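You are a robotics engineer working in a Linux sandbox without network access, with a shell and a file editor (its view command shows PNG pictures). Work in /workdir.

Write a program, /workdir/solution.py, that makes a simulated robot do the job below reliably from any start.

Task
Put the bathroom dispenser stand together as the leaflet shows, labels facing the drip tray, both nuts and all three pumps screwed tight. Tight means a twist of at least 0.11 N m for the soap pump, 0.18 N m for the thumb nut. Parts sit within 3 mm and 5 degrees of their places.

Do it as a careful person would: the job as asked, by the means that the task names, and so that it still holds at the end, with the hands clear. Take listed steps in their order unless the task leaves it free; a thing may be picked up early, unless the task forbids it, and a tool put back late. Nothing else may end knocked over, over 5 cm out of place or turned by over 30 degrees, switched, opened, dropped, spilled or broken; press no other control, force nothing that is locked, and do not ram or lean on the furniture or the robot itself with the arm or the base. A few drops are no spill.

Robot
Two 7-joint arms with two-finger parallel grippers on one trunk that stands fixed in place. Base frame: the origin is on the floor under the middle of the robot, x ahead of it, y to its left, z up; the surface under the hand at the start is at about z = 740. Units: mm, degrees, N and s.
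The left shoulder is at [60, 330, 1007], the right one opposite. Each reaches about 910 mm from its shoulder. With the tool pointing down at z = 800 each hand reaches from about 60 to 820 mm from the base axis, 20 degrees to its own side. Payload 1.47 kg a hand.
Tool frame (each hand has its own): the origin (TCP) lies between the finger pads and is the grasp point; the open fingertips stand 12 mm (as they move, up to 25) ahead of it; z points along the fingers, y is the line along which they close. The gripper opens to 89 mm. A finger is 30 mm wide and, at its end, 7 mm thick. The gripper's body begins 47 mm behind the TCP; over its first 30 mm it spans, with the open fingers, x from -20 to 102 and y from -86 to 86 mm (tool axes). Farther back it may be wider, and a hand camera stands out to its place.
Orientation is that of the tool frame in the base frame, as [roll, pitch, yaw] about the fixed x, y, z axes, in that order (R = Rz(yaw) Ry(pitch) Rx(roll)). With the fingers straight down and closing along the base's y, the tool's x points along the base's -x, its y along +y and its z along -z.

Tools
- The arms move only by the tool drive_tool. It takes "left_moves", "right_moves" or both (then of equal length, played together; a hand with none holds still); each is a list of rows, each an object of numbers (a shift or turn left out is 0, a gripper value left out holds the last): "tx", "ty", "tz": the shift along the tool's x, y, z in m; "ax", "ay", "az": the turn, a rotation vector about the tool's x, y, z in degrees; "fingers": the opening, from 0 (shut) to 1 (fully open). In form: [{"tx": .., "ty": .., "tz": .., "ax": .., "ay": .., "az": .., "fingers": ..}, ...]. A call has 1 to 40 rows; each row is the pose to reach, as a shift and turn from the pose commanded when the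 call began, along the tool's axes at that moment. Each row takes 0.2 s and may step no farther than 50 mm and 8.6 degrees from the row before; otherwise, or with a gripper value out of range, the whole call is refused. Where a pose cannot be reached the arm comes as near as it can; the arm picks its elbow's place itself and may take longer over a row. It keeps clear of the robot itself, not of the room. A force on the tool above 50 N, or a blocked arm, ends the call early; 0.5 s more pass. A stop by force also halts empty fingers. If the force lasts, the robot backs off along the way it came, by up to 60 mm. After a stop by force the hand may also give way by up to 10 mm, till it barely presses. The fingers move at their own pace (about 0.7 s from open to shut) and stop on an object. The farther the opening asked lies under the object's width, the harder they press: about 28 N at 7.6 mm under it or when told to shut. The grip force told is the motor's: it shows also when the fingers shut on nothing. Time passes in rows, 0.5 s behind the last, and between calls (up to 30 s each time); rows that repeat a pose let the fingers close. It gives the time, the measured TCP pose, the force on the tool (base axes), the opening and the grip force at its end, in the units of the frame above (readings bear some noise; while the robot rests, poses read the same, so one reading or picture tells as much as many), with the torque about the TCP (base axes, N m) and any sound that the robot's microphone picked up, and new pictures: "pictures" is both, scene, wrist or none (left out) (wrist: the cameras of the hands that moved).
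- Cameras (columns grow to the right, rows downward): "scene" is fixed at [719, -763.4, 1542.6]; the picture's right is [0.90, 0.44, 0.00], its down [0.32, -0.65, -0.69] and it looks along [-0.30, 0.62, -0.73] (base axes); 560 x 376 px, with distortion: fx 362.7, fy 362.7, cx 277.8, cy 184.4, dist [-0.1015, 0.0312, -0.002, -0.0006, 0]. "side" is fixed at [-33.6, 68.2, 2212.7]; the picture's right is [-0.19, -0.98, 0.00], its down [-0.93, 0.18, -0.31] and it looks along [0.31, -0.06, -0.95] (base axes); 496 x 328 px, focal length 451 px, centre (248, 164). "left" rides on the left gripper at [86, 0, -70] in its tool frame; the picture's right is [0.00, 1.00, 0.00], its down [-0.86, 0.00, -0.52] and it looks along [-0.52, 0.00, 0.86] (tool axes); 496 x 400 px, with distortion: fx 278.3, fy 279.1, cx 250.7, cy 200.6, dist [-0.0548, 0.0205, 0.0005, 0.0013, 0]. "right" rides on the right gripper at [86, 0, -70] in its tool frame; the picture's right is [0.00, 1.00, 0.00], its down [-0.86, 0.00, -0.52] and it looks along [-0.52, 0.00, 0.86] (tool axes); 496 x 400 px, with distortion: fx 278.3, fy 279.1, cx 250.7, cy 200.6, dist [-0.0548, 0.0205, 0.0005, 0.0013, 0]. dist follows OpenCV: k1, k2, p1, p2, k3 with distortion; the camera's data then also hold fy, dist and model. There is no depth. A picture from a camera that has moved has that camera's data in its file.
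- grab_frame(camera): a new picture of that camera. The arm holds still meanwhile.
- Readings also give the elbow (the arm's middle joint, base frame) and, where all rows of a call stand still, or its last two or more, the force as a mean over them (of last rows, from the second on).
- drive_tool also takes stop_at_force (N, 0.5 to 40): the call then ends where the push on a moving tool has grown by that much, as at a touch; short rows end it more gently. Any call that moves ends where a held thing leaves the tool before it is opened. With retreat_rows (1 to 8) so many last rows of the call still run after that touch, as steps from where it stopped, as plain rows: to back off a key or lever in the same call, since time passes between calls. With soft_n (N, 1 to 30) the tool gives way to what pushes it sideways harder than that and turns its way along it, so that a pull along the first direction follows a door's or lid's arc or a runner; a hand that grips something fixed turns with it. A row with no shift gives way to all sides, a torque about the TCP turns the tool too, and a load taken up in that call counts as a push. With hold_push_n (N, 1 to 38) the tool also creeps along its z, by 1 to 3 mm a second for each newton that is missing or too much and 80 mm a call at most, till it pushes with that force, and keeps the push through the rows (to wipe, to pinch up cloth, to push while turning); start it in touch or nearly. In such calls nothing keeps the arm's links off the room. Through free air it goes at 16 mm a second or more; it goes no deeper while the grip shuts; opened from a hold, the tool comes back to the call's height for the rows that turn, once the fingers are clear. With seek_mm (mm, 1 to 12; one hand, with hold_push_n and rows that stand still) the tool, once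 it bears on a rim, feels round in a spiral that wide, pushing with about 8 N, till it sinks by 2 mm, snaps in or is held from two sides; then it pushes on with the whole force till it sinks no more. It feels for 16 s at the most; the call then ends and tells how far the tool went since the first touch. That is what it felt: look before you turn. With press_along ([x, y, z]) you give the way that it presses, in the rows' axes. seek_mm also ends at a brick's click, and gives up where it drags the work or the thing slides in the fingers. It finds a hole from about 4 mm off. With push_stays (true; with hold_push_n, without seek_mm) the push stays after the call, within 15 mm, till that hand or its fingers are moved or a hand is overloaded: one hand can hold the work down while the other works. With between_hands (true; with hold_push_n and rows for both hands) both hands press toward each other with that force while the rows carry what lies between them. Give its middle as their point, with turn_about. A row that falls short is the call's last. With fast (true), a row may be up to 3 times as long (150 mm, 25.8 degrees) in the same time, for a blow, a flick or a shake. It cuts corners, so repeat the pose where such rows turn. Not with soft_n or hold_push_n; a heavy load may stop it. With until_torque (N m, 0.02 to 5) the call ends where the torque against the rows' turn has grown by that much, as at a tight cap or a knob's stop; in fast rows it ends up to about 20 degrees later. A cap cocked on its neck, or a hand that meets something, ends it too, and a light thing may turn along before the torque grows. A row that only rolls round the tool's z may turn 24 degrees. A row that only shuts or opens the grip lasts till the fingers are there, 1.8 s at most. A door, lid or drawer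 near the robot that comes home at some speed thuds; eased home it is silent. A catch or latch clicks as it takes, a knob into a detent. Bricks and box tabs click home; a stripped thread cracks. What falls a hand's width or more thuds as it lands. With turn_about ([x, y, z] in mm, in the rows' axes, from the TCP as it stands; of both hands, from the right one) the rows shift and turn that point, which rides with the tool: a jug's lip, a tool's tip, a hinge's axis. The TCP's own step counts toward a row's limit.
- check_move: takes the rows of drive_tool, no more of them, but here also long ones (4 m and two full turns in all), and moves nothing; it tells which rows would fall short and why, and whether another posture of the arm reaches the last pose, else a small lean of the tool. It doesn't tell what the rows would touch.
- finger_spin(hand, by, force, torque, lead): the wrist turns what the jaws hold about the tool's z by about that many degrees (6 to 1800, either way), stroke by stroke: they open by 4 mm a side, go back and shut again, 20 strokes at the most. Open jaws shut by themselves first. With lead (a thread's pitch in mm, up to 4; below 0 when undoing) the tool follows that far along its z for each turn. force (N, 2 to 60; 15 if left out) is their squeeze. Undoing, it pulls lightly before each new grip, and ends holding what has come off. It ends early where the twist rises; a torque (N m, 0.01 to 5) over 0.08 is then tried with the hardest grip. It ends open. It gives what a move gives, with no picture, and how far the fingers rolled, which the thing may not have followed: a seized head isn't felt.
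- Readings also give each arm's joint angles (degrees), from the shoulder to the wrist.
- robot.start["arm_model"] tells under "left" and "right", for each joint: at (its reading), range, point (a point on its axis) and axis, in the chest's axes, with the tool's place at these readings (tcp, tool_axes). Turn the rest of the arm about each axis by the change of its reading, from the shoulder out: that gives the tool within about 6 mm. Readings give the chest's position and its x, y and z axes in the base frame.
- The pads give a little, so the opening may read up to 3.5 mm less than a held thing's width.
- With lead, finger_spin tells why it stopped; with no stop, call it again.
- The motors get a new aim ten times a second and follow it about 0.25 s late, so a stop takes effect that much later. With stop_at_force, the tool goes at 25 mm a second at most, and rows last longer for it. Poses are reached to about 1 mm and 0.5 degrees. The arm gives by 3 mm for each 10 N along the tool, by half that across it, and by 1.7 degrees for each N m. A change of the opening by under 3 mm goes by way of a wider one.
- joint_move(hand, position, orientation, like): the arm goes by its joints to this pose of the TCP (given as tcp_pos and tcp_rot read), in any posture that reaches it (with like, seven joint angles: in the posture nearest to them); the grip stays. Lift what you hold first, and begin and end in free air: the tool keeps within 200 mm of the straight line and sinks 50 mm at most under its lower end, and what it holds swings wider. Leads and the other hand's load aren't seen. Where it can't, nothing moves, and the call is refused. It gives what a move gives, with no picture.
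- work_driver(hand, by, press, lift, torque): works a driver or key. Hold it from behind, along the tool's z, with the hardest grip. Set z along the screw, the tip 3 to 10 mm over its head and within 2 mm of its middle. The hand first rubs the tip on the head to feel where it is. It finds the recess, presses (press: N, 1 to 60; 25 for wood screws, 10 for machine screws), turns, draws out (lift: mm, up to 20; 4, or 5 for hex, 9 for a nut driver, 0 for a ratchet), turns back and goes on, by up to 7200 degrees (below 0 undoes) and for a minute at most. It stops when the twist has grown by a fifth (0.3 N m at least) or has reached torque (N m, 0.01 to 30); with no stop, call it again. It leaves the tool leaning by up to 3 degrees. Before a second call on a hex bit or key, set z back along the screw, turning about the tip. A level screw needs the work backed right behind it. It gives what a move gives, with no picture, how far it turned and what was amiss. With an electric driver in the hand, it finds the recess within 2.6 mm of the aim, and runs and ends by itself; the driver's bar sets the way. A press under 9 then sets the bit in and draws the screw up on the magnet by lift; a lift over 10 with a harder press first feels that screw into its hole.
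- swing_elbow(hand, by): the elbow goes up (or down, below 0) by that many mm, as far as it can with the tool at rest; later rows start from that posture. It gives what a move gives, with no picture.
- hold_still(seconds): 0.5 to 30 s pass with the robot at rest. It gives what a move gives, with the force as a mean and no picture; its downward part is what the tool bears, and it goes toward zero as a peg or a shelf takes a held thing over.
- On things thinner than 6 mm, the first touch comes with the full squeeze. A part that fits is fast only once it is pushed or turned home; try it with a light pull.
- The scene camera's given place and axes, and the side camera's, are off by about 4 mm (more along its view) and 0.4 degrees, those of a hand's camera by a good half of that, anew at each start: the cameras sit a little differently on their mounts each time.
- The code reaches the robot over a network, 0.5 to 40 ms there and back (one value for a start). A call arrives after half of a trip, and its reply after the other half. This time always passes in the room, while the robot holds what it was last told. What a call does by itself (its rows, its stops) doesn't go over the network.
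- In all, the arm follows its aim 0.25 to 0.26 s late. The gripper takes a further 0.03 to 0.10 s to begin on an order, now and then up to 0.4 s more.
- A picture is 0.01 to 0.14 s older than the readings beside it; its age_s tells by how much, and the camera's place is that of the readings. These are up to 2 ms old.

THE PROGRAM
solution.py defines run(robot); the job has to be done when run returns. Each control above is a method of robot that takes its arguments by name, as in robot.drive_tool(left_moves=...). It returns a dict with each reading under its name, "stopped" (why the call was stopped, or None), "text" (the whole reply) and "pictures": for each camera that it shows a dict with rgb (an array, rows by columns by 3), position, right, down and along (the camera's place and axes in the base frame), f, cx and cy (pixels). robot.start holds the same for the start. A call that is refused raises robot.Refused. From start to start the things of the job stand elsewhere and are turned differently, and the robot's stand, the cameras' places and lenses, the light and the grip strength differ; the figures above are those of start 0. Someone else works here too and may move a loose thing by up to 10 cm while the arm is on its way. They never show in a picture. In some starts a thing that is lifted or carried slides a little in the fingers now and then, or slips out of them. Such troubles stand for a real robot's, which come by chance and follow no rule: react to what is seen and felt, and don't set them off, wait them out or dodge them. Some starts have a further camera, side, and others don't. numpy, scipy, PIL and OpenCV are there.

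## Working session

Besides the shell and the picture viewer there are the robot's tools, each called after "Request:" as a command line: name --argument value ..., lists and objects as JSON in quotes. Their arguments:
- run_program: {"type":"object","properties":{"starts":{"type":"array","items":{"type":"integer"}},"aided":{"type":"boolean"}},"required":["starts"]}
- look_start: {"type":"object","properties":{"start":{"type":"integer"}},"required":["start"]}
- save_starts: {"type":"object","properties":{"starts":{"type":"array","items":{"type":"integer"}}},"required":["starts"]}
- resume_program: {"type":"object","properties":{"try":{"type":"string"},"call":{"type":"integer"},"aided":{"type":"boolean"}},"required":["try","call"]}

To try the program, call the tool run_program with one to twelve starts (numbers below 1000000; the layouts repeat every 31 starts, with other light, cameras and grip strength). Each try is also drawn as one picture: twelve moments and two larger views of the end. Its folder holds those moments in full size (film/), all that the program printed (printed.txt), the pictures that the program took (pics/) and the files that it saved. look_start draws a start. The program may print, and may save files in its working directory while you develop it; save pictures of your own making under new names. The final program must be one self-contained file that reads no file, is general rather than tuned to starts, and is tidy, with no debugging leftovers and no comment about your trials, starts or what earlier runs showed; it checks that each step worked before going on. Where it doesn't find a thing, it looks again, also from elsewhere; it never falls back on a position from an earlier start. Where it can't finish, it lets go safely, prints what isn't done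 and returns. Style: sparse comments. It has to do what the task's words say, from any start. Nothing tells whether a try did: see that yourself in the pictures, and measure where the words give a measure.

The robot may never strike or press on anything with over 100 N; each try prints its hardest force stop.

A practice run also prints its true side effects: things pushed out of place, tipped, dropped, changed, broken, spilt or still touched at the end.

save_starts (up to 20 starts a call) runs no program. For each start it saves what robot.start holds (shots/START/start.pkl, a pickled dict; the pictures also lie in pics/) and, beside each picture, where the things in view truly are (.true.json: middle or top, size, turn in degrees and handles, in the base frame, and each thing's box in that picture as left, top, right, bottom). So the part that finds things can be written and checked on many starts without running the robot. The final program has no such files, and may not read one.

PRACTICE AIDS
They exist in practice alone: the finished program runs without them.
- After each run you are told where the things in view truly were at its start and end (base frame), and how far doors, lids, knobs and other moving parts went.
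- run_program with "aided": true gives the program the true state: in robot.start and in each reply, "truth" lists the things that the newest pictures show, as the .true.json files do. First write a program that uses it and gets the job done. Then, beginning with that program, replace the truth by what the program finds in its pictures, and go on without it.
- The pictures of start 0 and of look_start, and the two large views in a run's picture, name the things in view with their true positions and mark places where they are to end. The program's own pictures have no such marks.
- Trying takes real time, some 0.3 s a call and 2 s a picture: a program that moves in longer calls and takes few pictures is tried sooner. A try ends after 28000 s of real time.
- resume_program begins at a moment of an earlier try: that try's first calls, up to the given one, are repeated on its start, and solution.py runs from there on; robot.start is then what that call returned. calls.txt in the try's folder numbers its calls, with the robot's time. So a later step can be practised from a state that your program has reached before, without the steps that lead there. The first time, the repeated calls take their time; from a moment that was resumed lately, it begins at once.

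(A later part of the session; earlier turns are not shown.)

```bash
cd /workdir; ls; wc -l src/*.py tools/*; cat src/p1_geometry.py
```

```text
__pycache__
old
pics
runs
shots
solution.py
src
start0
tools
view
    25 src/e1.py
    26 src/e10.py
    22 src/e11.py
    18 src/e12.py
    18 src/e13.py
    17 src/e14.py
    38 src/e2.py
    10 src/e3.py
    36 src/e4.py
    31 src/e5.py
    21 src/e6.py
    11 src/e7.py
    17 src/e8.py
    26 src/e9.py
   331 src/p1_geometry.py
   138 src/p2_parts.py
   406 src/p3_fit.py
   220 src/p4_arm.py
   350 src/p5_room.py
   239 src/p6_cell.py
   447 src/p7_job.py
    77 src/x_base.py
    82 src/x_debug.py
    72 src/x_lab.py
    41 src/x_stress.py
    55 tools/ba.py
     2 tools/bd.sh
    52 tools/bench.py
     3 tools/bs.sh
     2 tools/bx.sh
    23 tools/cases.py
    20 tools/det.py
    64 tools/dev.py
    32 tools/geo.py
    12 tools/hyp.py
     2 tools/last.sh
    26 tools/lay.py
     3 tools/lg.sh
    96 tools/mock.py
    10 tools/mont.py
    15 tools/opt.py
    13 tools/ov.py
     7 tools/show.py
    13 tools/showcase.py
    15 tools/snaps.py
  3184 total
"""Assembles the bathroom dispenser stand. Units: mm, degrees, N; poses are 4 x 4 matrices."""
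import collections
import contextlib
import copy
import functools
import itertools

import cv2
import numpy as np
from scipy import ndimage
from scipy.spatial.transform import Rotation

TABLE = 740.0
OPEN = 89.0
UP = np.array([0.0, 0.0, 1.0])


class Trouble(Exception):
    """A step did not work."""


# ---------------------------------------------------------------- poses

def norm(v):
    v = np.asarray(v)
    return np.sqrt(np.einsum("...i,...i", v, v))


def unit(v):
    v = np.asarray(v, float)
    return v / np.maximum(norm(v), 1e-9)[..., None]


def frame(axes=np.eye(3), origin=(0, 0, 0)):
    pose = np.eye(4)
    pose[:3, :3], pose[:3, 3] = axes, origin
    return pose


def shift(x=0, y=0, z=0):
    return frame(origin=(x, y, z))


def turn(x=0, y=0, z=0):
    return frame(Rotation.from_rotvec([x, y, z], degrees=True).as_matrix())


def upright(x, y, yaw=0, z=TABLE):
    return shift(x, y, z) @ turn(z=yaw)


def inverse(pose):
    return frame(pose[:3, :3].T, -pose[:3, :3].T @ pose[:3, 3])


def apply(pose, points):
    return np.asarray(points, float) @ pose[:3, :3].T + pose[:3, 3]


def rotation_between(a, b):
    return Rotation.from_matrix(b[:3, :3] @ a[:3, :3].T).as_rotvec(degrees=True)


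def yaw_of(pose):
    return np.degrees(np.arctan2(pose[1, 0], pose[0, 0]))


def angle_between(a, b):
    return np.degrees(np.arccos(np.clip(unit(a) @ unit(b), -1, 1)))


def nudged(pose, twist):
    """The pose shifted, and turned about its own origin, in base axes."""
    return frame(turn(*twist[3:])[:3, :3] @ pose[:3, :3], pose[:3, 3] + twist[:3])


def turn_about(point, **angles):
    return shift(*point) @ turn(**angles) @ shift(*-np.array(point))


def ramp(values, low, high):
    return np.clip((values - low) / (high - low), 0, 1)


def blend(a, b, part):
    return nudged(a, part * np.r_[b[:3, 3] - a[:3, 3], rotation_between(a, b)])


def aimed(z, x):
    """Axes with this z, and with x as near to the given one as can be."""
    z = unit(z)
    y = unit(np.cross(z, x))
    return np.c_[np.cross(y, z), y, z]


def lattice(*axes):
    return np.array(list(itertools.product(*axes)), float)


# ---------------------------------------------------------------- solids
# An outline is a set of rows: point, normal of the plane through eye and edge, tone.
# The tone is -1 where the inside is darker than the outside, 1 where lighter, else 0.

NO_EDGES = np.zeros((0, 7))


def edge_rows(points, tangents, outward, eye, tone):
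    normals = unit(np.cross(points - eye, tangents))
    normals *= np.where(np.sum(normals * outward, -1) < 0, -1, 1)[:, None]
    return np.c_[points, normals, np.full(len(points), tone)]


def line_rows(a, b, outward, eye, tone, gap):
    count = max(1, int(norm(b - a) / gap))
    parts = (np.arange(count)[:, None] + 0.5) / count
    return edge_rows(a + parts * (b - a), b - a, outward, eye, tone)


def circle(count):
    angles = np.arange(count) * 2 * np.pi / count
    return np.c_[np.cos(angles), np.sin(angles), np.zeros(count)]


class Box:
    def __init__(self, x, y, z, tone=0, fillet=0, edges=True, hollow=0):
        spans = np.array([s if np.ndim(s) else (-s, s) for s in (x, y, z)], float)
        self.mid, self.half = spans.mean(1), np.ptp(spans, axis=1) / 2
        self.tone, self.fillet, self.edges = tone, fillet, edges
        self.corners = self.mid + self.half * lattice(*[(-1, 1)] * 3)
        opaque = self.half - min(0.4 + 0.6 * fillet, 0.8 * self.half.min())
        self.opaque = self.mid - opaque, self.mid + opaque - hollow * UP

    def distance(self, points):
        d = np.abs(points - self.mid) - self.half
        return norm(np.maximum(d, 0)) + np.minimum(d.max(-1), 0)

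    def entry(self, eye, rays):
        """The multiple of each ray at which it enters; infinite where it misses."""
        a, b = ((corner - eye) / rays for corner in self.opaque)
        enter = np.maximum(np.minimum(a, b).max(1), 0)
        return np.where(enter < np.maximum(a, b).min(1), enter, np.inf)

    def outline(self, eye, gap):
        rows, core, axes = [NO_EDGES], self.half - self.fillet, np.eye(3)
        for k, si, sj in itertools.product(range(3 * self.edges), (-1, 1), (-1, 1)):
            ni, nj = si * axes[k - 1], sj * axes[k - 2]
            mid, along = self.mid + (ni + nj) * core, axes[k] * core
            facing = sum(n @ (eye - mid) > 0 for n in (ni, nj))
            if facing == 1 or facing == 2 and not self.fillet:
                new = line_rows(mid - along, mid + along, ni + nj, eye, self.tone * (facing == 1), gap)
                new[:, :3] += self.fillet * new[:, 3:6]
                rows.append(new)
        return np.vstack(rows)

    def skin(self, gap):
        points = lattice(*[np.linspace(-h, h, int(2 * h / gap) + 2) for h in self.half])
        return self.mid + points[np.isclose(np.abs(points), self.half).any(1)]


class Socket(Box):
    """A box that is open from top to bottom."""

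    def distance(self, points):
        to_wall = np.min(self.half[:2] - 3 - np.abs(points - self.mid)[..., :2], -1)
        return np.maximum(super().distance(points), to_wall)


class Cylinder:
    def __init__(self, radius, z, x=0, y=0, tone=0, edges=True):
        self.radius, self.mid, self.half = radius, np.array([x, y, np.mean(z)]), np.ptp(z) / 2
        self.tone, self.edges = tone, edges
        self.corners = np.vstack([self.mid + radius * circle(16) + s * self.half * UP for s in (-1, 1)])

    def distance(self, points):
        p = points - self.mid
        r, z = norm(p[..., :2]) - self.radius, np.abs(p[..., 2]) - self.half
        return np.hypot(np.maximum(r, 0), np.maximum(z, 0)) + np.minimum(np.maximum(r, z), 0)

    def entry(self, eye, rays):
        o = eye - self.mid
        a, b = np.sum(rays[:, :2] ** 2, 1), rays[:, :2] @ o[:2]
        root = np.sqrt(np.maximum(b * b - a * (o[:2] @ o[:2] - (self.radius - 0.4) ** 2), 0))
        caps = (np.array([[-1], [1]]) * (self.half - 0.4) - o[2]) / rays[:, 2]
        enter = np.maximum(np.maximum((-b - root) / a, caps.min(0)), 0)
        return np.where(enter < np.minimum((-b + root) / a, caps.max(0)), enter, np.inf)

    def outline(self, eye, gap):
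        rows, o = [NO_EDGES], eye - self.mid
        if not self.edges:
            return NO_EDGES
        ring = circle(max(10, int(6.3 * self.radius / gap)))
        for s in (-1, 1):
            points = self.mid + self.radius * ring + s * self.half * UP
            side, cap = ring @ o > self.radius, s * o[2] > self.half
            new = edge_rows(points, np.cross(UP, ring), ring + s * UP, eye, self.tone)
            rows.append(new[(side != cap) | (cap and not self.tone)])
            if norm(o[:2]) > self.radius:
                a = np.arctan2(o[1], o[0]) + s * np.arccos(self.radius / norm(o[:2]))
                out = np.array([np.cos(a), np.sin(a), 0])
                mid = self.mid + self.radius * out
                rows.append(line_rows(mid - self.half * UP, mid + self.half * UP, out, eye, self.tone, gap))
        return np.vstack(rows)

    def skin(self, gap):
        ring = circle(max(4, int(6.3 * self.radius / gap) + 1)) * self.radius
        levels = np.linspace(-self.half, self.half, int(2 * self.half / gap) + 2)
        return np.vstack([self.mid + ring + z * UP for z in levels])


class Ring:
    """A round edge on a level face."""

    def __init__(self, radius, z, x=0, y=0, tone=0):
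        self.radius, self.mid, self.tone = radius, np.array([x, y, z]), tone

    def outline(self, eye, gap):
        ring = circle(max(10, int(6.3 * self.radius / gap)))
        return edge_rows(self.mid + self.radius * ring, np.cross(UP, ring), ring, eye, self.tone)


class Patch:
    """A rectangular edge on a face; it shows from the side that u x v points to."""

    def __init__(self, mid, u, v, tone=0):
        self.mid, self.u, self.v = (np.array(a, float) for a in (mid, u, v))
        self.tone = tone

    def outline(self, eye, gap):
        if unit(np.cross(self.u, self.v)) @ unit(eye - self.mid) < 0.2:
            return NO_EDGES
        sides = [(s * a, b) for a, b in ((self.u, self.v), (self.v, self.u)) for s in (-1, 1)]
        return np.vstack([line_rows(self.mid + a - b, self.mid + a + b, a, eye, self.tone, gap) for a, b in sides])


class Line:
    def __init__(self, a, b, outward, tone=0):
        self.a, self.b, self.outward = (np.array(v, float) for v in (a, b, outward))
        self.tone = tone

    def outline(self, eye, gap):
        return line_rows(self.a, self.b, self.outward, eye, self.tone, gap)


class Thing:
    """Solids give its bulk, marks its further edges, rests the ways in which it can lie on a table.

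    Probes are pairs of a shade and the points that show it; holds are where fingers can take it.
    Fallen on other things, it may lie at one of its pitches, and rolled in one of its ways.
    It moves along with its base, which is a hand or the stand; the stand's riders add to its outline.
    """
    name, colour, solids, marks, probes, holds = "", None, [], [], [], []
    rests, set_downs, mistaken_for, period, loose, sure = [np.eye(4)], [np.eye(4)], [], 180, True, 0.3
    pitches, rolled, highest, spine, yaw_step, target = (), [], 0, None, 5, None

    def __init__(self, pose=None):
        self.base, self.local, self.riders, self.views, self.lost_at, self.screwed = None, pose, [], [], None, 0
        corners = np.vstack([s.corners for s in self.solids])
        self.bounds = Box(*np.c_[corners.min(0), corners.max(0)])
        self.spine = self.bounds.corners if self.spine is None else self.spine

    @property
    def pose(self):
        if self.base is None:
            return self.local
        return None if self.base.pose is None else self.base.pose @ self.local

    @pose.setter
    def pose(self, pose):
        self.local = pose if self.base is None else inverse(self.base.pose) @ pose

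    def attach(self, base):
        pose, self.base = self.pose, base
        self.pose = pose

    @property
    def fitted(self):
        return isinstance(self.base, Thing)

    @property
    def flat(self):
        """Whether it stands the right way up, on the table or on its rest."""
        return any(np.allclose(self.pose[2], (*UP, TABLE + rest[2, 3]), 0, 1e-4) for rest in self.rests)

    def tumbles(self):
        """Ways in which it may lie on other things."""
        for pitch in self.pitches:
            tilted = turn(y=pitch) @ shift(*-self.bounds.mid)
            lowest = apply(tilted, self.skin(10))[:, 2].min()
            yield from (shift(z=height - lowest) @ tilted for height in range(0, self.highest + 1, 6))

    def lose(self, where=None):
        self.lost_at = self.middle if where is None else where
        self.pose, self.views = None, []

    @property
    def middle(self):
        return apply(self.pose, self.bounds.mid)

    @property
    def corners(self):
        return apply(self.pose, np.vstack([s.corners for s in self.solids]))

    def distance(self, points, within=np.inf):
        local = apply(inverse(self.pose), points)
        d = self.bounds.distance(local)
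        near = d < within
        if near.any():
            d[near] = np.min([s.distance(local[near]) for s in self.solids], 0)
        return d

    def entry(self, eye, rays):
        eye, rays = apply(inverse(self.pose), eye), rays @ self.pose[:3, :3] + 1e-9
        enter = self.bounds.entry(eye, rays)
        met = np.isfinite(enter)
        if met.any():
            enter[met] = np.min([s.entry(eye, rays[met]) for s in self.solids], 0)
        return enter

    def hides(self, eye, points):
        return self.entry(eye, points - eye) < 1

    def outline(self, eye, gap):
        pose = self.pose
        rows = np.vstack([part.outline(apply(inverse(pose), eye), gap) for part in self.solids + self.marks])
        rows = np.c_[apply(pose, rows[:, :3]), rows[:, 3:6] @ pose[:3, :3].T, rows[:, 6]]
        return np.vstack([rows] + [rider.outline(eye, gap) for rider in self.riders])

    @classmethod
    @functools.cache
    def skin(cls, gap):
        return np.vstack([s.skin(gap) for s in cls.solids])
```

```bash
cd /workdir; cat src/p2_parts.py
```

```text
# ---------------------------------------------------------------- the things
# Each stands on its own z = 0. On the stand, x runs from the first bottle to the last
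# and -y points to the tray. A bottle's label and a pump's spout also look along -y.
# A hold is: a point between the pads, the way they close, the width, how far past it the tips may go, and a cost.

PLATE, ROW, TRAY_ROW, POST_TOP, STUD_TOP, BOTTLE_TOP, BAR_TOP = 12.0, 22.0, -31.0, 108.0, 126.0, 117.0, 6.0
SOCKETS, POSTS = (-70.0, 0.0, 70.0), (-126.0, 126.0)


class Stand(Thing):
    name, colour, period, mistaken_for, loose = "stand", "steel", 360, [turn(z=180)], False
    solids = ([Box(142, 55, (0, PLATE), fillet=4.5), Socket(95, (TRAY_ROW - 21, TRAY_ROW + 21), (PLATE, 15), edges=False)]
              + [Socket((x - 26.5, x + 26.5), (ROW - 26.5, ROW + 26.5), (PLATE, 33), edges=False) for x in SOCKETS]
              + [Cylinder(6.9, (PLATE, POST_TOP), x, ROW) for x in POSTS]
              + [Cylinder(3.1, (POST_TOP, STUD_TOP), x, ROW) for x in POSTS])
    marks = ([Patch((0, TRAY_ROW, 14), (93.2, 0, 0), (0, 19.4, 0))]
             + [Patch((x, ROW, 33.2), (24.7, 0, 0), (0, 24.7, 0)) for x in SOCKETS])
    probes = [("steel", lattice((-95, -45, -25, 25, 45, 95), (5, 22, 39), (30,))),
              ("steel", lattice(SOCKETS, (ROW - 25, ROW + 25), (30,))),
              ("steel", np.r_[lattice((-120, -60, 0, 60, 120), (-53,), (10,)), lattice((-141, 141), (-30, 30), (10,))]),
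              ("plain", np.r_[lattice((-120, 120), (-25,), (10,)), lattice((-155, 155), (-30,), (0,)),
                              lattice((-100, -30, 30, 100), (-70, 72), (0,))])]


class Bottle(Thing):
    period, mistaken_for, rests = 90, [turn(z=30), turn(z=-30)], [np.eye(4), shift(0, 50, 21.6) @ turn(x=90)]
    solids = [Box(21.6, 21.6, (0, 94.7), fillet=3), Cylinder(10.7, (94.7, BOTTLE_TOP))]
    marks = [Ring(7.6, BOTTLE_TOP, tone=-1)]
    pitches, highest, yaw_step = range(0, 121, 12), 42, 15
    rolled = [turn_about((0, 0, 51), y=flip) @ turn(z=roll) for flip in (0, 180) for roll in (0, 30, -30)][1:]
    holds = [((0, 0, z), way, 43.5, (14, 6), cost) for z, cost in ((76, 0), (55, 1)) for way in np.eye(3)[:2]]

    def __init__(self, name="bottle", colour="cream", pose=None):
        super().__init__(pose)
        self.name, self.colour, self.label_found = name, colour, False
        self.probes = [(colour, 16 * circle(8) + 90 * UP), (colour, np.r_[14 * circle(4) + 12 * UP, 14 * circle(4) + 50 * UP])]
        if colour == "cream":
            self.probes += [("white", 15 * circle(8) + 92 * UP), ("not cream", 42 * circle(8) + 92 * UP)]


class Bar(Thing):
    name, colour, rests = "lock bar", "brass", [shift(z=14), np.eye(4)]
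    solids = [Box(140, 19, (0, BAR_TOP), fillet=0.1)]
    marks = [Ring(12.2, BAR_TOP, x) for x in SOCKETS] + [Ring(4.3, BAR_TOP, x) for x in POSTS]
    probes = [("brass", lattice((-135, -105, -35, 35, 105, 135), (-14, 14), (5,))),
              ("plain", lattice((-152, 152), (-12, 12), (0,)))]
    mistaken_for, pitches, highest = [shift(x) for x in (-12, 12)], range(0, 33, 4), 132
    rolled = mistaken_for + [turn_about((0, 0, 3), x=roll) for roll in (-45, -20, 20, 45, 90)]
    holds = [((x, 0, 3), (0, 1, 0), 38, (4, 2), abs(x) / 30) for x in (0, -35, 35)]


class Tray(Thing):
    name, colour = "drip tray", "dark"
    solids = [Box(89.6, 16.2, (0, 15.5), tone=-1, fillet=1.2, hollow=2)]
    marks = [Patch((0, 0, 16), (87.6, 0, 0), (0, 14.6, 0), -1)] + [
        Line((x + 1.1 * s, -10, 13), (x + 1.1 * s, 10, 13), (s, 0, 0), 1) for x in range(-75, 76, 10) for s in (-1, 1)]
    probes = [("dark", lattice(np.linspace(-84, 84, 8), (-12, 12), (10,)))]
    mistaken_for, pitches, highest = [shift(x) for x in (-20, -10, 10, 20)], range(0, 43, 6), 84
    rolled = mistaken_for[1:3] + [turn_about((0, 0, 8), x=roll) for roll in (-90, -50, -25, 25, 50, 90, 180)]
    holds = [((x, 0, 13), (0, 1, 0), 34, (5, 3), abs(x) / 40) for x in (0, -25, 25, -50, 50)]


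class Nut(Thing):
    name, colour, period, sure, yaw_step = "thumb nut", "dark", 1, 0.45, 30
    solids, marks = [Cylinder(13, (4.7, 17.4)), Cylinder(7.8, (0, 4.7), tone=-1)], [Ring(3.6, 0, tone=-1)]
    probes = [("dark", 9 * circle(8) + 15 * UP), ("light", 22 * circle(8) + 10 * UP)]
    holds = [((0, 0, 10.5), way, 26.3, (6, 3, -1), 0) for way in circle(24)[:12]]
    pitches, highest, spine = (0, 45, 90), 132, np.outer((0, 17), UP)
    rolled = [turn_about((0, 0, 10), x=tilt * x, y=tilt * y)
              for tilt, count in ((45, 6), (90, 8), (135, 6), (180, 1)) for x, y, _ in circle(count)]

    @property
    def set_downs(self):
        """Upside down, it is righted by way of its side."""
        return [shift(z=13) @ turn(x=90)] if self.pose[2, 2] < -0.6 else self.rests


class Pump(Thing):
    name, colour, period, sure = "soap pump", "dark", 360, 0.4
    rests = ([shift(z=z) @ turn(x=tilt) @ shift(z=-70) for z, tilt in ((15.5, 102), (16, 90), (18, 76), (28, 102))]
             + [turn(x=15), shift(z=100) @ turn(x=180)])
    solids = [Cylinder(15.7, (62.2, 78), tone=-1), Cylinder(11.4, (87, 100.2), tone=-1),
              Cylinder(4, (78, 87), edges=False), Cylinder(2.2, (0.6, 62.2), tone=1),
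              Box(3.1, (-34, -9), (93.2, 99.4), tone=-1, fillet=2.9)]
    probes = [("dark", np.r_[11 * circle(4) + 70 * UP, 6 * circle(4) + 93 * UP]),
              ("tube", lattice((0,), (0,), (6, 14, 22, 30, 38, 46)))]
    set_downs = [rests[0] @ turn(z=78), rests[0] @ turn(z=-78)]
    pitches, highest, spine, yaw_step = range(0, 181, 12), 132, np.outer((62, 100), UP), 7.5
    holds = [((0, 0, z), way, *more) for way in circle(24)[:12] for z, *more in (
        (70, 31.6, (8, 4, 1), 0), (75, 31.6, (8, 4), 0.5), (93.5, 22.8, (5, 1), 3), (45, 4.4, (6,), 5), (15, 4.4, (6,), 6))]


class Holder(Thing):
    name, colour, loose = "pump holder", "wood", False
    solids = [Box(115, 35, (0, 12)), Box(115, 22, (62, 78)), Box((-115, -103), 22, (12, 62)), Box((103, 115), 22, (12, 62))]
    marks = [Ring(3, 78, x, tone=-1) for x in (-75, 0, 75)]
    probes = [("wood", lattice(np.linspace(-110, 110, 5), (-17, 17), (75,))),
              ("wood", lattice((-105, 0, 105), (-28, 28), (10,)))]


class Rest(Thing):
    name, colour, loose = "bar rest", "wood", False
    solids = [Box(84, 8, (0, 6), edges=False)] + [Box((x - 6, x + 6), 30, (0, 14), edges=False) for x in (-90, 90)]


class Leaflet(Thing):
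    name, colour, loose, period = "leaflet", "white", False, 360
    rests = [shift(z=5) @ turn(x=60)]
    solids = [Box(210, (-4, 297), (-150, 0), edges=False)]
    marks = [Patch((0, 148.5, 0), (210, 0, 0), (0, 148.5, 0), 1)]
    probes = [("white", lattice(np.linspace(-195, 195, 8), (12, 35), (0,))),
              ("white", lattice((-200, 200), (80, 140, 200, 280), (0,))),
              ("steel", lattice((-150, -50, 50, 150), (50, 65, 165, 180), (0,))),
              ("plain", lattice(np.linspace(-195, 195, 8), (-14,), (12,)))]


def finger_reach(opening):
    """How far the fingertips stand ahead of the TCP."""
    return np.sqrt(55 ** 2 - (opening / 2 - 9) ** 2) - 30


def finger_hulls(opening):
    tip, y = finger_reach(opening), opening / 2
    hulls = [lattice((-16, 15), (y - 0.5, y + 6.5), (tip - 45, tip - 0.5)),
             lattice((-9, 9), (y, y + 13), (tip - 45, tip - 12)),
             np.vstack([lattice((-17, 17), (y, y + 19), (tip - 38, tip - 52)),
                        lattice((-17, 17), (8, 54 + 0.38 * opening), (-45,))])]
    return [hull * [1, side, 1] for hull in hulls for side in (-1, 1)]


class ShutFingers(Thing):
    solids = [Box(1, 1, 1, edges=False)]
    marks = [line for s in (-1, 1) for line in (
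        Line((15, 2 * s, 22.8), (15, 5.4 * s, 22.8), UP, -1), Line((15, 6.1 * s, 22), (15, 6.1 * s, 12), (0, s, 0), -1),
        Line((8.6, 8 * s, 11.8), (8.6, 12 * s, 11.8), UP, -1),
        Line((8.6, 12.8 * s, 11), (8.6, 12.8 * s, -3), (0, s, 0), -1))]
```

```bash
cd /workdir; cat src/p3_fit.py
```

```text
# ---------------------------------------------------------------- pictures

CAMERA = frame(aimed((-0.517, 0, 0.856), (0, 1, 0)), (85.6, 0, -70.4))


class View:
    """A picture without distortion. Its camera's mount error is shared, and is refined in place."""

    def __init__(self, picture, mount, tool=None, opening=0, table_from=440):
        self.focal = np.array([picture["f"], picture.get("fy", picture["f"])])
        self.centre = np.array([picture["cx"], picture["cy"]])
        rgb = np.asarray(picture["rgb"])
        self.size = np.array(rgb.shape[1::-1])
        matrix = np.vstack([np.c_[np.diag(self.focal), self.centre], UP])
        maps = cv2.initUndistortRectifyMap(matrix, np.array(picture.get("dist", np.zeros(5)), float), None,
                                           matrix, tuple(self.size), cv2.CV_32FC1)
        straight = cv2.remap(rgb.astype(np.float32), *maps, cv2.INTER_CUBIC, borderMode=cv2.BORDER_REPLICATE)
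        self.smooth = cv2.GaussianBlur(np.maximum(straight, 0), (0, 0), 0.6)
        place = picture["position"] if tool is None else apply(tool, CAMERA[:3, 3])
        self.given = frame(aimed(picture["along"], picture["right"]), place)
        self.mount, self.tool, self.table_from = mount, tool, table_from
        self.free = np.zeros(rgb.shape[:2], np.float32)
        self.free[3:-3, 3:-3] = 1
        if tool is not None:
            for hull in finger_hulls(opening):
                self.paint(self.free, apply(tool, hull), 0, grow=3)

    @property
    def pose(self):
        return self.given @ shift(*self.mount[:3]) @ turn(*self.mount[3:])

    @property
    def eye(self):
        return self.pose[:3, 3]

    def project(self, points):
        local = apply(inverse(self.pose), points)
        return local[..., :2] / np.maximum(local[..., 2:], 5) * self.focal + self.centre

    def rays(self, pixels):
        flat = (np.asarray(pixels, float) - self.centre) / self.focal
        return unit(np.concatenate([flat, np.ones_like(flat[..., :1])], -1)) @ self.pose[:3, :3].T

    def paint(self, image, corners, value, grow=0):
        hull = cv2.convexHull(np.round(self.project(corners) * 8).astype(np.int32))
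        cv2.fillConvexPoly(image, hull, value, shift=3)
        if grow:
            cv2.polylines(image, [hull], True, value, 2 * grow, shift=3)

    def tones(self):
        """Logarithms of the colours, with the table's as zero."""
        def terms(pixels):
            u, v = np.moveaxis(pixels / self.size * 2 - 1, -1, 0)
            return np.stack([1 + 0 * u, u, v, u * u, u * v, v * v], -1)

        logs = np.log(self.smooth + 2)
        pixels = self.project(lattice(np.arange(self.table_from, 1000, 6), np.arange(-550, 550, 6), (TABLE,)))
        pixels = pixels[sample(self.free, pixels) > 0.5]
        if len(pixels) < 300:
            return logs - np.median(logs, (0, 1))
        values, basis = sample(logs, pixels), terms(pixels)
        light = np.vstack([np.median(values, 0), np.zeros((5, 3))])
        for width in (0.2, 0.12, 0.08):
            miss = values - basis @ light
            weighted = basis.T * np.exp(-(miss.mean(1) / width) ** 2 - (np.ptp(miss, axis=1) / 0.05) ** 2)
            stiff = np.diag([1e-6] + [0.004 * len(pixels)] * 5)
            light = np.linalg.solve(weighted @ basis + stiff, weighted @ values)
        return logs - terms(np.dstack(np.meshgrid(*map(np.arange, self.size)))) @ light

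    def shades(self):
        red, green, blue = np.moveaxis(self.tones().astype(np.float32), -1, 0)
        light, chroma = (red + green + blue) / 3, np.hypot(red - green, green - blue)
        hue, vivid = np.degrees(np.arctan2(green - blue, red - green)), ramp(chroma, 0.12, 0.22)
        dark = ramp(light, -0.35, -0.65) * ramp(chroma, 0.35, 0.22)
        sharp = cv2.GaussianBlur(np.abs(light - cv2.GaussianBlur(light, (0, 0), 2)), (0, 0), 1.5)
        ridge = light - cv2.morphologyEx(light, cv2.MORPH_OPEN, cv2.getStructuringElement(cv2.MORPH_ELLIPSE, (11, 11)))
        grey = 1 - cv2.dilate(np.maximum(vivid, cv2.blur(ramp(light, -0.8, -1.1), (5, 5))), np.ones((5, 5)))
        shades = {name: vivid * ramp(np.abs(hue - middle), width + 5, width - 3) for name, middle, width in
                  (("green", 140, 30), ("brown", 30, 19), ("wood", 53, 10), ("brass", 76, 13))}
        shades.update(dark=dark, light=1 - dark, white=ramp(light, 0.05, 0.25) * (1 - vivid),
                      cream=ramp(cv2.blur(red - blue, (3, 3)), 0.01, 0.05) * (1 - vivid),
                      steel=ramp(sharp, 0.015, 0.06) * grey,
                      plain=ramp(sharp, 0.05, 0.015) * (1 - vivid) * ramp(np.abs(light), 0.6, 0.25),
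                      tube=cv2.dilate(ramp(ridge, 0.06, 0.22) * ramp(light, -0.7, -0.1), np.ones((2, 2))))
        shades["not cream"] = 1 - shades["cream"] * shades["white"]
        return shades

    def depths(self, things):
        """How far from the eye the nearest of these things is, at each pixel."""
        pixels = np.dstack(np.meshgrid(*(np.arange(1, size, 3) for size in self.size)))
        rays = self.rays(pixels).reshape(-1, 3)
        depths = np.min([np.full(len(rays), 9999)] + [thing.entry(self.eye, rays) for thing in things], 0)
        return cv2.resize(depths.reshape(pixels.shape[:2]).astype(np.float32), tuple(self.size),
                          interpolation=cv2.INTER_NEAREST)

    def sees(self, points, blockers):
        seen = sample(self.free, self.project(points)) > 0.9
        for thing in blockers:
            if seen.any():
                seen[seen] = ~thing.hides(self.eye, points[seen])
        return seen


def sample(image, pixels):
    shape = pixels.shape[:-1]
    flat = pixels.reshape(-1, 2).astype(np.float32)
    padded = np.pad(flat, ((0, 256 - len(flat) % 256), (0, 0))).reshape(-1, 256, 2)
    values = cv2.remap(image, padded, None, cv2.INTER_LINEAR).reshape(-1, *image.shape[2:])
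    return values[:len(flat)].reshape(shape + image.shape[2:])


class EdgeMatch:
    """The steps in brightness or colour that lie across a thing's visible edges in one view."""

    def __init__(self, thing, view, blockers, reach, own=False):
        pose = view.pose
        eye = pose[:3, 3]
        rows = thing.outline(eye, max(1.5, 4 * norm(thing.middle - eye) / view.focal[0]))
        if own:
            rows = rows[~thing.hides(eye, rows[:, :3])]
        else:
            rows = rows[view.sees(rows[:, :3], [thing] + [b for b in blockers if b is not thing])]
        self.points, normals, tones = rows[:, :3], rows[:, 3:6], rows[:, 6:]
        local, local_normals = apply(inverse(pose), self.points), normals @ pose[:3, :3]
        across = unit(local_normals[:, :2])
        scale = (view.focal[0] / local[:, 2] / norm(local_normals[:, :2]))[:, None]
        lever = np.radians(np.cross(self.points - thing.pose[:3, 3], normals))
        self.by_pose = scale * np.c_[normals, lever]
        self.by_mount = -scale * np.c_[local_normals, np.radians(np.cross(local, local_normals))]

        pitch = 0.7
        steps = np.arange(-reach - 2, reach + 2.01, pitch)
        pixels = view.project(self.points)[:, None] + steps[:, None] * across[:, None]
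        along = across[:, None, ::-1] * [1, -1]
        profile = np.mean([sample(view.smooth, pixels + k * along) for k in (-1.2, 0, 1.2)], 0)
        slope = (profile[:, 2:] - profile[:, :-2]) / (2 * pitch) / (profile.mean(1, keepdims=True) + 30)
        size = norm(slope) / np.sqrt(3) * (tones * slope.sum(-1) <= 0)
        before, at, after = size[:, :-2], size[:, 1:-1], size[:, 2:]
        peak = (at > before) & (at >= after)
        if not own:
            peak &= sample(view.free, pixels[:, 2:-2]) > 0.5
        self.offsets = steps[2:-2] + pitch * 0.5 * (before - after) / np.minimum(before - 2 * at + after, -1e-9) * peak
        self.strength = peak * at ** 2 / (at ** 2 + 0.04 ** 2)

    def support(self, width=1.0):
        return np.max(self.strength * np.exp(-0.5 * (self.offsets / width) ** 2), 1, initial=0)

    def pull(self, moved, width):
        misses = self.offsets - moved[:, None]
        weights = self.strength * np.exp(-0.5 * (misses / width) ** 2)
        total = weights.sum(1)
        return (weights * self.offsets).sum(1) / (total + 1e-9), total / (total + 0.15)


def freedom(shifts, turns, axes=np.eye(3)):
    """How far a pose may be off along and about these axes, as a basis of twists."""
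    return np.kron(np.eye(2), axes) * np.r_[shifts, turns]


FLAT = freedom((20, 20, 0), (0, 0, 15))
TUMBLED = freedom((10, 10, 6), (10, 10, 10))
MOUNT_SPREAD = np.array([2.0, 2.0, 2.0, 0.2, 0.2, 0.2])


def fit(thing, views, blockers, basis=FLAT, widths=(4, 2, 1)):
    """Moves the thing till its edges meet those in the views; gives the part of them that is borne out."""
    total = np.zeros(basis.shape[1])
    for width in widths:
        matches = [EdgeMatch(thing, view, blockers, 2.5 * width) for view in views]
        step = np.zeros_like(total)
        for _ in range(8):
            normal, right = np.eye(len(step)), -total
            for match in matches:
                jacobian = match.by_pose @ basis
                target, weight = match.pull(jacobian @ step, width)
                weighted = jacobian.T * weight / (1 + width) ** 2
                normal, right = normal + weighted @ jacobian, right + weighted @ target
            step = np.linalg.solve(normal, right)
        thing.pose, total = nudged(thing.pose, basis @ step), total + step
    return edge_support(thing, views, blockers)


def best_fit(thing, variants, views, blockers, *fitting):
    results = []
    for thing.pose in variants:
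        results.append((fit(thing, views, blockers, *fitting), evidence(thing, views, blockers), thing.pose))
    score, _, thing.pose = max(results, key=lambda result: result[1])
    return score


def edge_shares(thing, views, blockers):
    return np.concatenate([EdgeMatch(thing, view, blockers, 2).support() for view in views])


def edge_support(thing, views, blockers):
    shares = edge_shares(thing, views, blockers)
    return shares.sum() / (len(shares) + 5)


def evidence(thing, views, blockers):
    """How much more of its edges is borne out than chance would give."""
    return np.sum(edge_shares(thing, views, blockers) - 0.25)


def calibrate(things, views, blockers, fingers=(), widths=(2, 1.2, 0.8, 0.8)):
    """Refines the cameras' mounts together with the poses of things that stand on the table."""
    mounts = list({id(view.mount): view.mount for view in views}.values())
    count = 6 * (len(things) + len(mounts))
    slot = {id(item): slice(6 * i, 6 * i + 6) for i, item in enumerate(list(things) + mounts)}
    for width in widths:
        pairs = [(t, v, EdgeMatch(t, v, blockers, 2.5 * width)) for t in things for v in views]
        pairs += [(None, v, EdgeMatch(ShutFingers(v.tool), v, (), 4 * width, own=True)) for v in fingers]
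        step = np.zeros(count)
        for _ in range(8):
            normal, right = np.eye(count), np.zeros(count)
            for mount in mounts:
                right[slot[id(mount)]] = -mount / MOUNT_SPREAD
            for thing, view, match in pairs:
                jacobian = np.zeros((len(match.points), count))
                jacobian[:, slot[id(view.mount)]] = match.by_mount * MOUNT_SPREAD
                if thing:
                    jacobian[:, slot[id(thing)]] = match.by_pose @ FLAT
                target, weight = match.pull(jacobian @ step, width if thing else 1.5 * width)
                weighted = jacobian.T * weight / (1 + width) ** 2
                normal, right = normal + weighted @ jacobian, right + weighted @ target
            step = np.linalg.solve(normal, right)
        for thing in things:
            thing.pose = nudged(thing.pose, FLAT @ step[slot[id(thing)]])
        for mount in mounts:
            mount += MOUNT_SPREAD * step[slot[id(mount)]]


def shade_support(thing, views, blockers):
    """How well the views show the thing's shades where it is thought to be."""
    others, result = [b for b in blockers if b is not thing], 1.0
    for shade, points in thing.probes:
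        points = apply(thing.pose, points)
        values = np.concatenate([sample(v.shades[shade], v.project(points))[v.sees(points, others)] for v in views])
        result *= (values.sum() + 0.3) / (len(values) + 1)
    return result ** (1 / len(thing.probes))


def support(thing, views, blockers):
    return edge_support(thing, views, blockers) * np.sqrt(shade_support(thing, views, blockers))


def likely_poses(thing, rests, views, known, region, count, doubt):
    """Where in the region, in which of these rests and how turned the thing best meets its probes.

    Doubt is the weight, counted in views, that speaks against every place.
    """
    step = 3 if thing.bounds.half.max() < 60 else 5
    margin = int(norm(thing.bounds.half) / step) * 2 + 12
    xs, ys = (np.arange(low - margin * step, high + margin * step, step) for low, high in region)
    grid = np.stack(np.meshgrid(xs, ys, 0, indexing="ij"), -1)[:, :, 0]
    usable = [view.free.copy() for view in views]
    for view, mask in zip(views, usable):
        for other in known:
            if other.colour in (thing.colour, "white") or (other.colour, thing.colour) == ("wood", "brown"):
                for solid in other.solids:
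                    view.paint(mask, apply(other.pose, solid.corners), 0, grow=1)

    depths = [view.depths(known) for view in views]

    @functools.cache
    def layer(shade, level):
        total, weight, points = 0.1, doubt, grid + (TABLE + 5 * level) * UP
        for view, mask, depth in zip(views, usable, depths):
            pixels = view.project(points).astype(np.float32)
            seen = cv2.remap(mask if shade == thing.colour else view.free, pixels, None, cv2.INTER_NEAREST)
            seen *= cv2.remap(depth, pixels, None, cv2.INTER_NEAREST) > norm(points - view.eye) - 10
            total = total + seen * cv2.remap(view.shades[shade], pixels, None, cv2.INTER_LINEAR)
            weight = weight + seen
        return total / weight

    def strip(image, i, j):
        return image[margin + i:len(xs) - margin + i, margin + j:len(ys) - margin + j]

    floor = np.full(grid.shape[:2], TABLE)
    for other in known:
        for solid in other.solids:
            corners = apply(other.pose, solid.corners)
            hull = cv2.convexHull(((corners[:, :2] - grid[0, 0, :2]) / step).astype(np.int32)[:, ::-1].copy())
            floor = np.maximum(floor, cv2.fillConvexPoly(np.zeros_like(floor), hull, corners[:, 2].max()))
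    floor = strip(ndimage.maximum_filter(floor, 2 * int(norm(thing.bounds.half) / step) + 1), 0, 0)

    poses, best = [], np.zeros(floor.shape, np.float32)
    which = np.zeros(best.shape, int)
    for rest in rests:
        period = thing.period if rest[2, 2] > 0.999 else 360
        borne = floor > TABLE + apply(rest, thing.skin(10))[:, 2].min() - 15
        for yaw in np.arange(0, period, thing.yaw_step) if borne.any() else ():
            poses.append(turn(z=yaw) @ rest)
            score = borne
            for shade, points in thing.probes:
                cells = np.round(apply(poses[-1], points) / [step, step, 5]).astype(int).tolist()
                score = score * sum(strip(layer(shade, k), i, j) for i, j, k in cells) / len(cells)
            which[score > best], best = len(poses) - 1, np.maximum(best, score)
    peaks = np.argwhere((best == ndimage.maximum_filter(best, 7)) & (best > 0.2 ** len(thing.probes)))
    peaks = sorted(map(tuple, peaks), key=lambda cell: -best[cell])[:count]
    return [shift(*(strip(grid, 0, 0)[cell] + TABLE * UP)) @ poses[which[cell]] for cell in peaks]


def spout_turns(pump, views, blockers):
    """The two turns of a pump about its axis that put the spout on something dark."""
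    poses = [pump.pose @ turn(z=roll) for roll in range(0, 360, 10)]
    tips = np.array([apply(pose, lattice((0,), (-20, -25, -30), (96,))) for pose in poses])
    dark = sum(sample(view.shades["dark"] * view.free, view.project(tips)).sum(1) for view in views)
    room = [tips[..., 2] - TABLE] + [other.distance(tips) for other in blockers if other is not pump]
    dark = (dark + 0.1) * (np.min(room, (0, 2)) > -3)
    dark = dark * (dark >= ndimage.maximum_filter1d(dark, 7, mode="wrap"))
    return [poses[i] for i in np.argsort(-dark)[:2]]


def settle(thing, views, blockers):
    """Fits the thing from where it roughly is; gives how well edges and shades bear the result out."""
    if isinstance(thing, Pump):
        fit(thing, views, blockers, TUMBLED, (6, 3))
        best_fit(thing, spout_turns(thing, views, blockers), views, blockers, TUMBLED, (3, 1.5, 1))
    else:
        moves, basis = (thing.mistaken_for, FLAT) if thing.flat else (thing.rolled, TUMBLED)
        best_fit(thing, [thing.pose] + [thing.pose @ move for move in moves], views, blockers, basis, (6, 3, 1.5, 1))
    return support(thing, views, blockers)


def settle_upright(thing, poses, views, blockers):
    """Fits the thing in a seat, where it can only shift and turn a little."""
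    if isinstance(thing, Pump):
        thing.pose = poses[0]
        poses = spout_turns(thing, views, blockers)
    basis = freedom((1.5, 1.5, 1), (0, 0, 15 if isinstance(thing, Pump) else 2))
    best_fit(thing, poses, views, blockers, basis, (4, 2, 1))
    return support(thing, views, blockers)


def unsteadiness(thing, known):
    """From 0 to 1, as the thing would float, or be sunk in the table or in another thing."""
    skin = apply(thing.pose, thing.skin(6))
    solid = [other for other in known if not (isinstance(other, Bottle) and isinstance(thing, (Bar, Pump)))]
    return ramp(max(gaps(skin, 0, known).min(), -np.percentile(gaps(skin, 0, solid), 3)), 2, 8)


def search(thing, views, known, region, count=5):
    """Puts the thing where the views show it best, resting on the table; gives how sure that is."""
    results = [(0, None)]
    for thing.pose in likely_poses(thing, thing.rests, views, known, region, count, 0.3):
        showing = [view for view in views if view.sees(thing.corners, ()).any()]
        if showing:
            score = settle(thing, showing, known + thing.riders)
            core = apply(thing.pose, [solid.mid for solid in thing.solids[:2]])
            if all(other.distance(core).min() > -1 for other in known):
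                results.append((score, thing.pose))
    score, thing.pose = max(results, key=lambda result: result[0])
    return score


def search_fallen(thing, views, known, region):
    """The same for a thing that may lie anyhow, on others or in its seat, which takes two views to tell."""
    def judged(liking=1.0):
        shown = sum(view.sees(apply(thing.pose, thing.probes[0][1]), known).mean() for view in views)
        trust = liking * ramp(shown, 0.7, 1.6) * (1 - 0.6 * unsteadiness(thing, known))
        rank = evidence(thing, views, known) * shade_support(thing, views, known) ** 0.3
        return trust * rank, trust * support(thing, views, known), thing.pose

    rough, results = [], [(0, 0, None)]
    poses = likely_poses(thing, thing.rests, views, known, region, 3, 1)
    poses += likely_poses(thing, thing.tumbles(), views, known, region, 6, 1.5)
    if thing.target is not None:
        seat = thing.target.poses[0]
        for depth in {0, thing.target.sink / 2, thing.target.sink}:
            settle_upright(thing, [shift(z=-depth) @ seat], views, known)
            results.append(judged(1.3 if thing.target.seat_of(thing) is not None else 1))
        poses += [shift(z=4) @ seat] + [shift(z=10) @ seat @ turn(z=yaw) @ turn(x=20) for yaw in range(0, 360, 90)]
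    for thing.pose in poses:
        if thing.flat:
            settle(thing, views, known)
            results.append(judged(1.07))
        fit(thing, views, known, TUMBLED, (6, 3, 1.5))
        rough.append(judged())
    for *_, thing.pose in sorted(rough, key=lambda result: -result[0])[:3]:
        settle(thing, views, known)
        results.append(judged())
    _, score, thing.pose = max(results, key=lambda result: result[0])
    return score


def find_label(bottle, blockers):
    """Turns the bottle's frame so that -y is the labelled face; else gives the faces that are still in doubt."""
    others, contrasts = [b for b in blockers if b is not bottle], np.full(4, np.nan)
    faces = np.array([bottle.pose @ turn(z=90 * side) for side in range(4)])
    blank_heights = (10, 16, 22) if bottle.flat else (85, 87, 89)
    for side, face in enumerate(faces):
        label, blank = (apply(face, lattice((-8, 0, 8), (-21.8,), z)) for z in ((40, 48, 62, 70), blank_heights))
        best = 0.22
        for view in bottle.views:
            facing = unit(label.mean(0) - view.eye) @ face[:3, 1]
            seen = [points[view.sees(points, others)] for points in (label, blank)]
            if facing > best and min(map(len, seen)) > 3:
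                inner, outer = (np.median(np.log(sample(view.smooth, view.project(p)) + 2).mean(1)) for p in seen)
                contrasts[side], best = (outer - inner) * (1 if bottle.colour == "cream" else -1), facing
    likely = contrasts > 0.6 if np.any(contrasts > 0.6) else ~(contrasts < 0.4)
    if likely.sum() == 1:
        bottle.pose, bottle.label_found = faces[likely][0], True
    return -faces[likely if likely.any() else ~likely, :3, 1]
```

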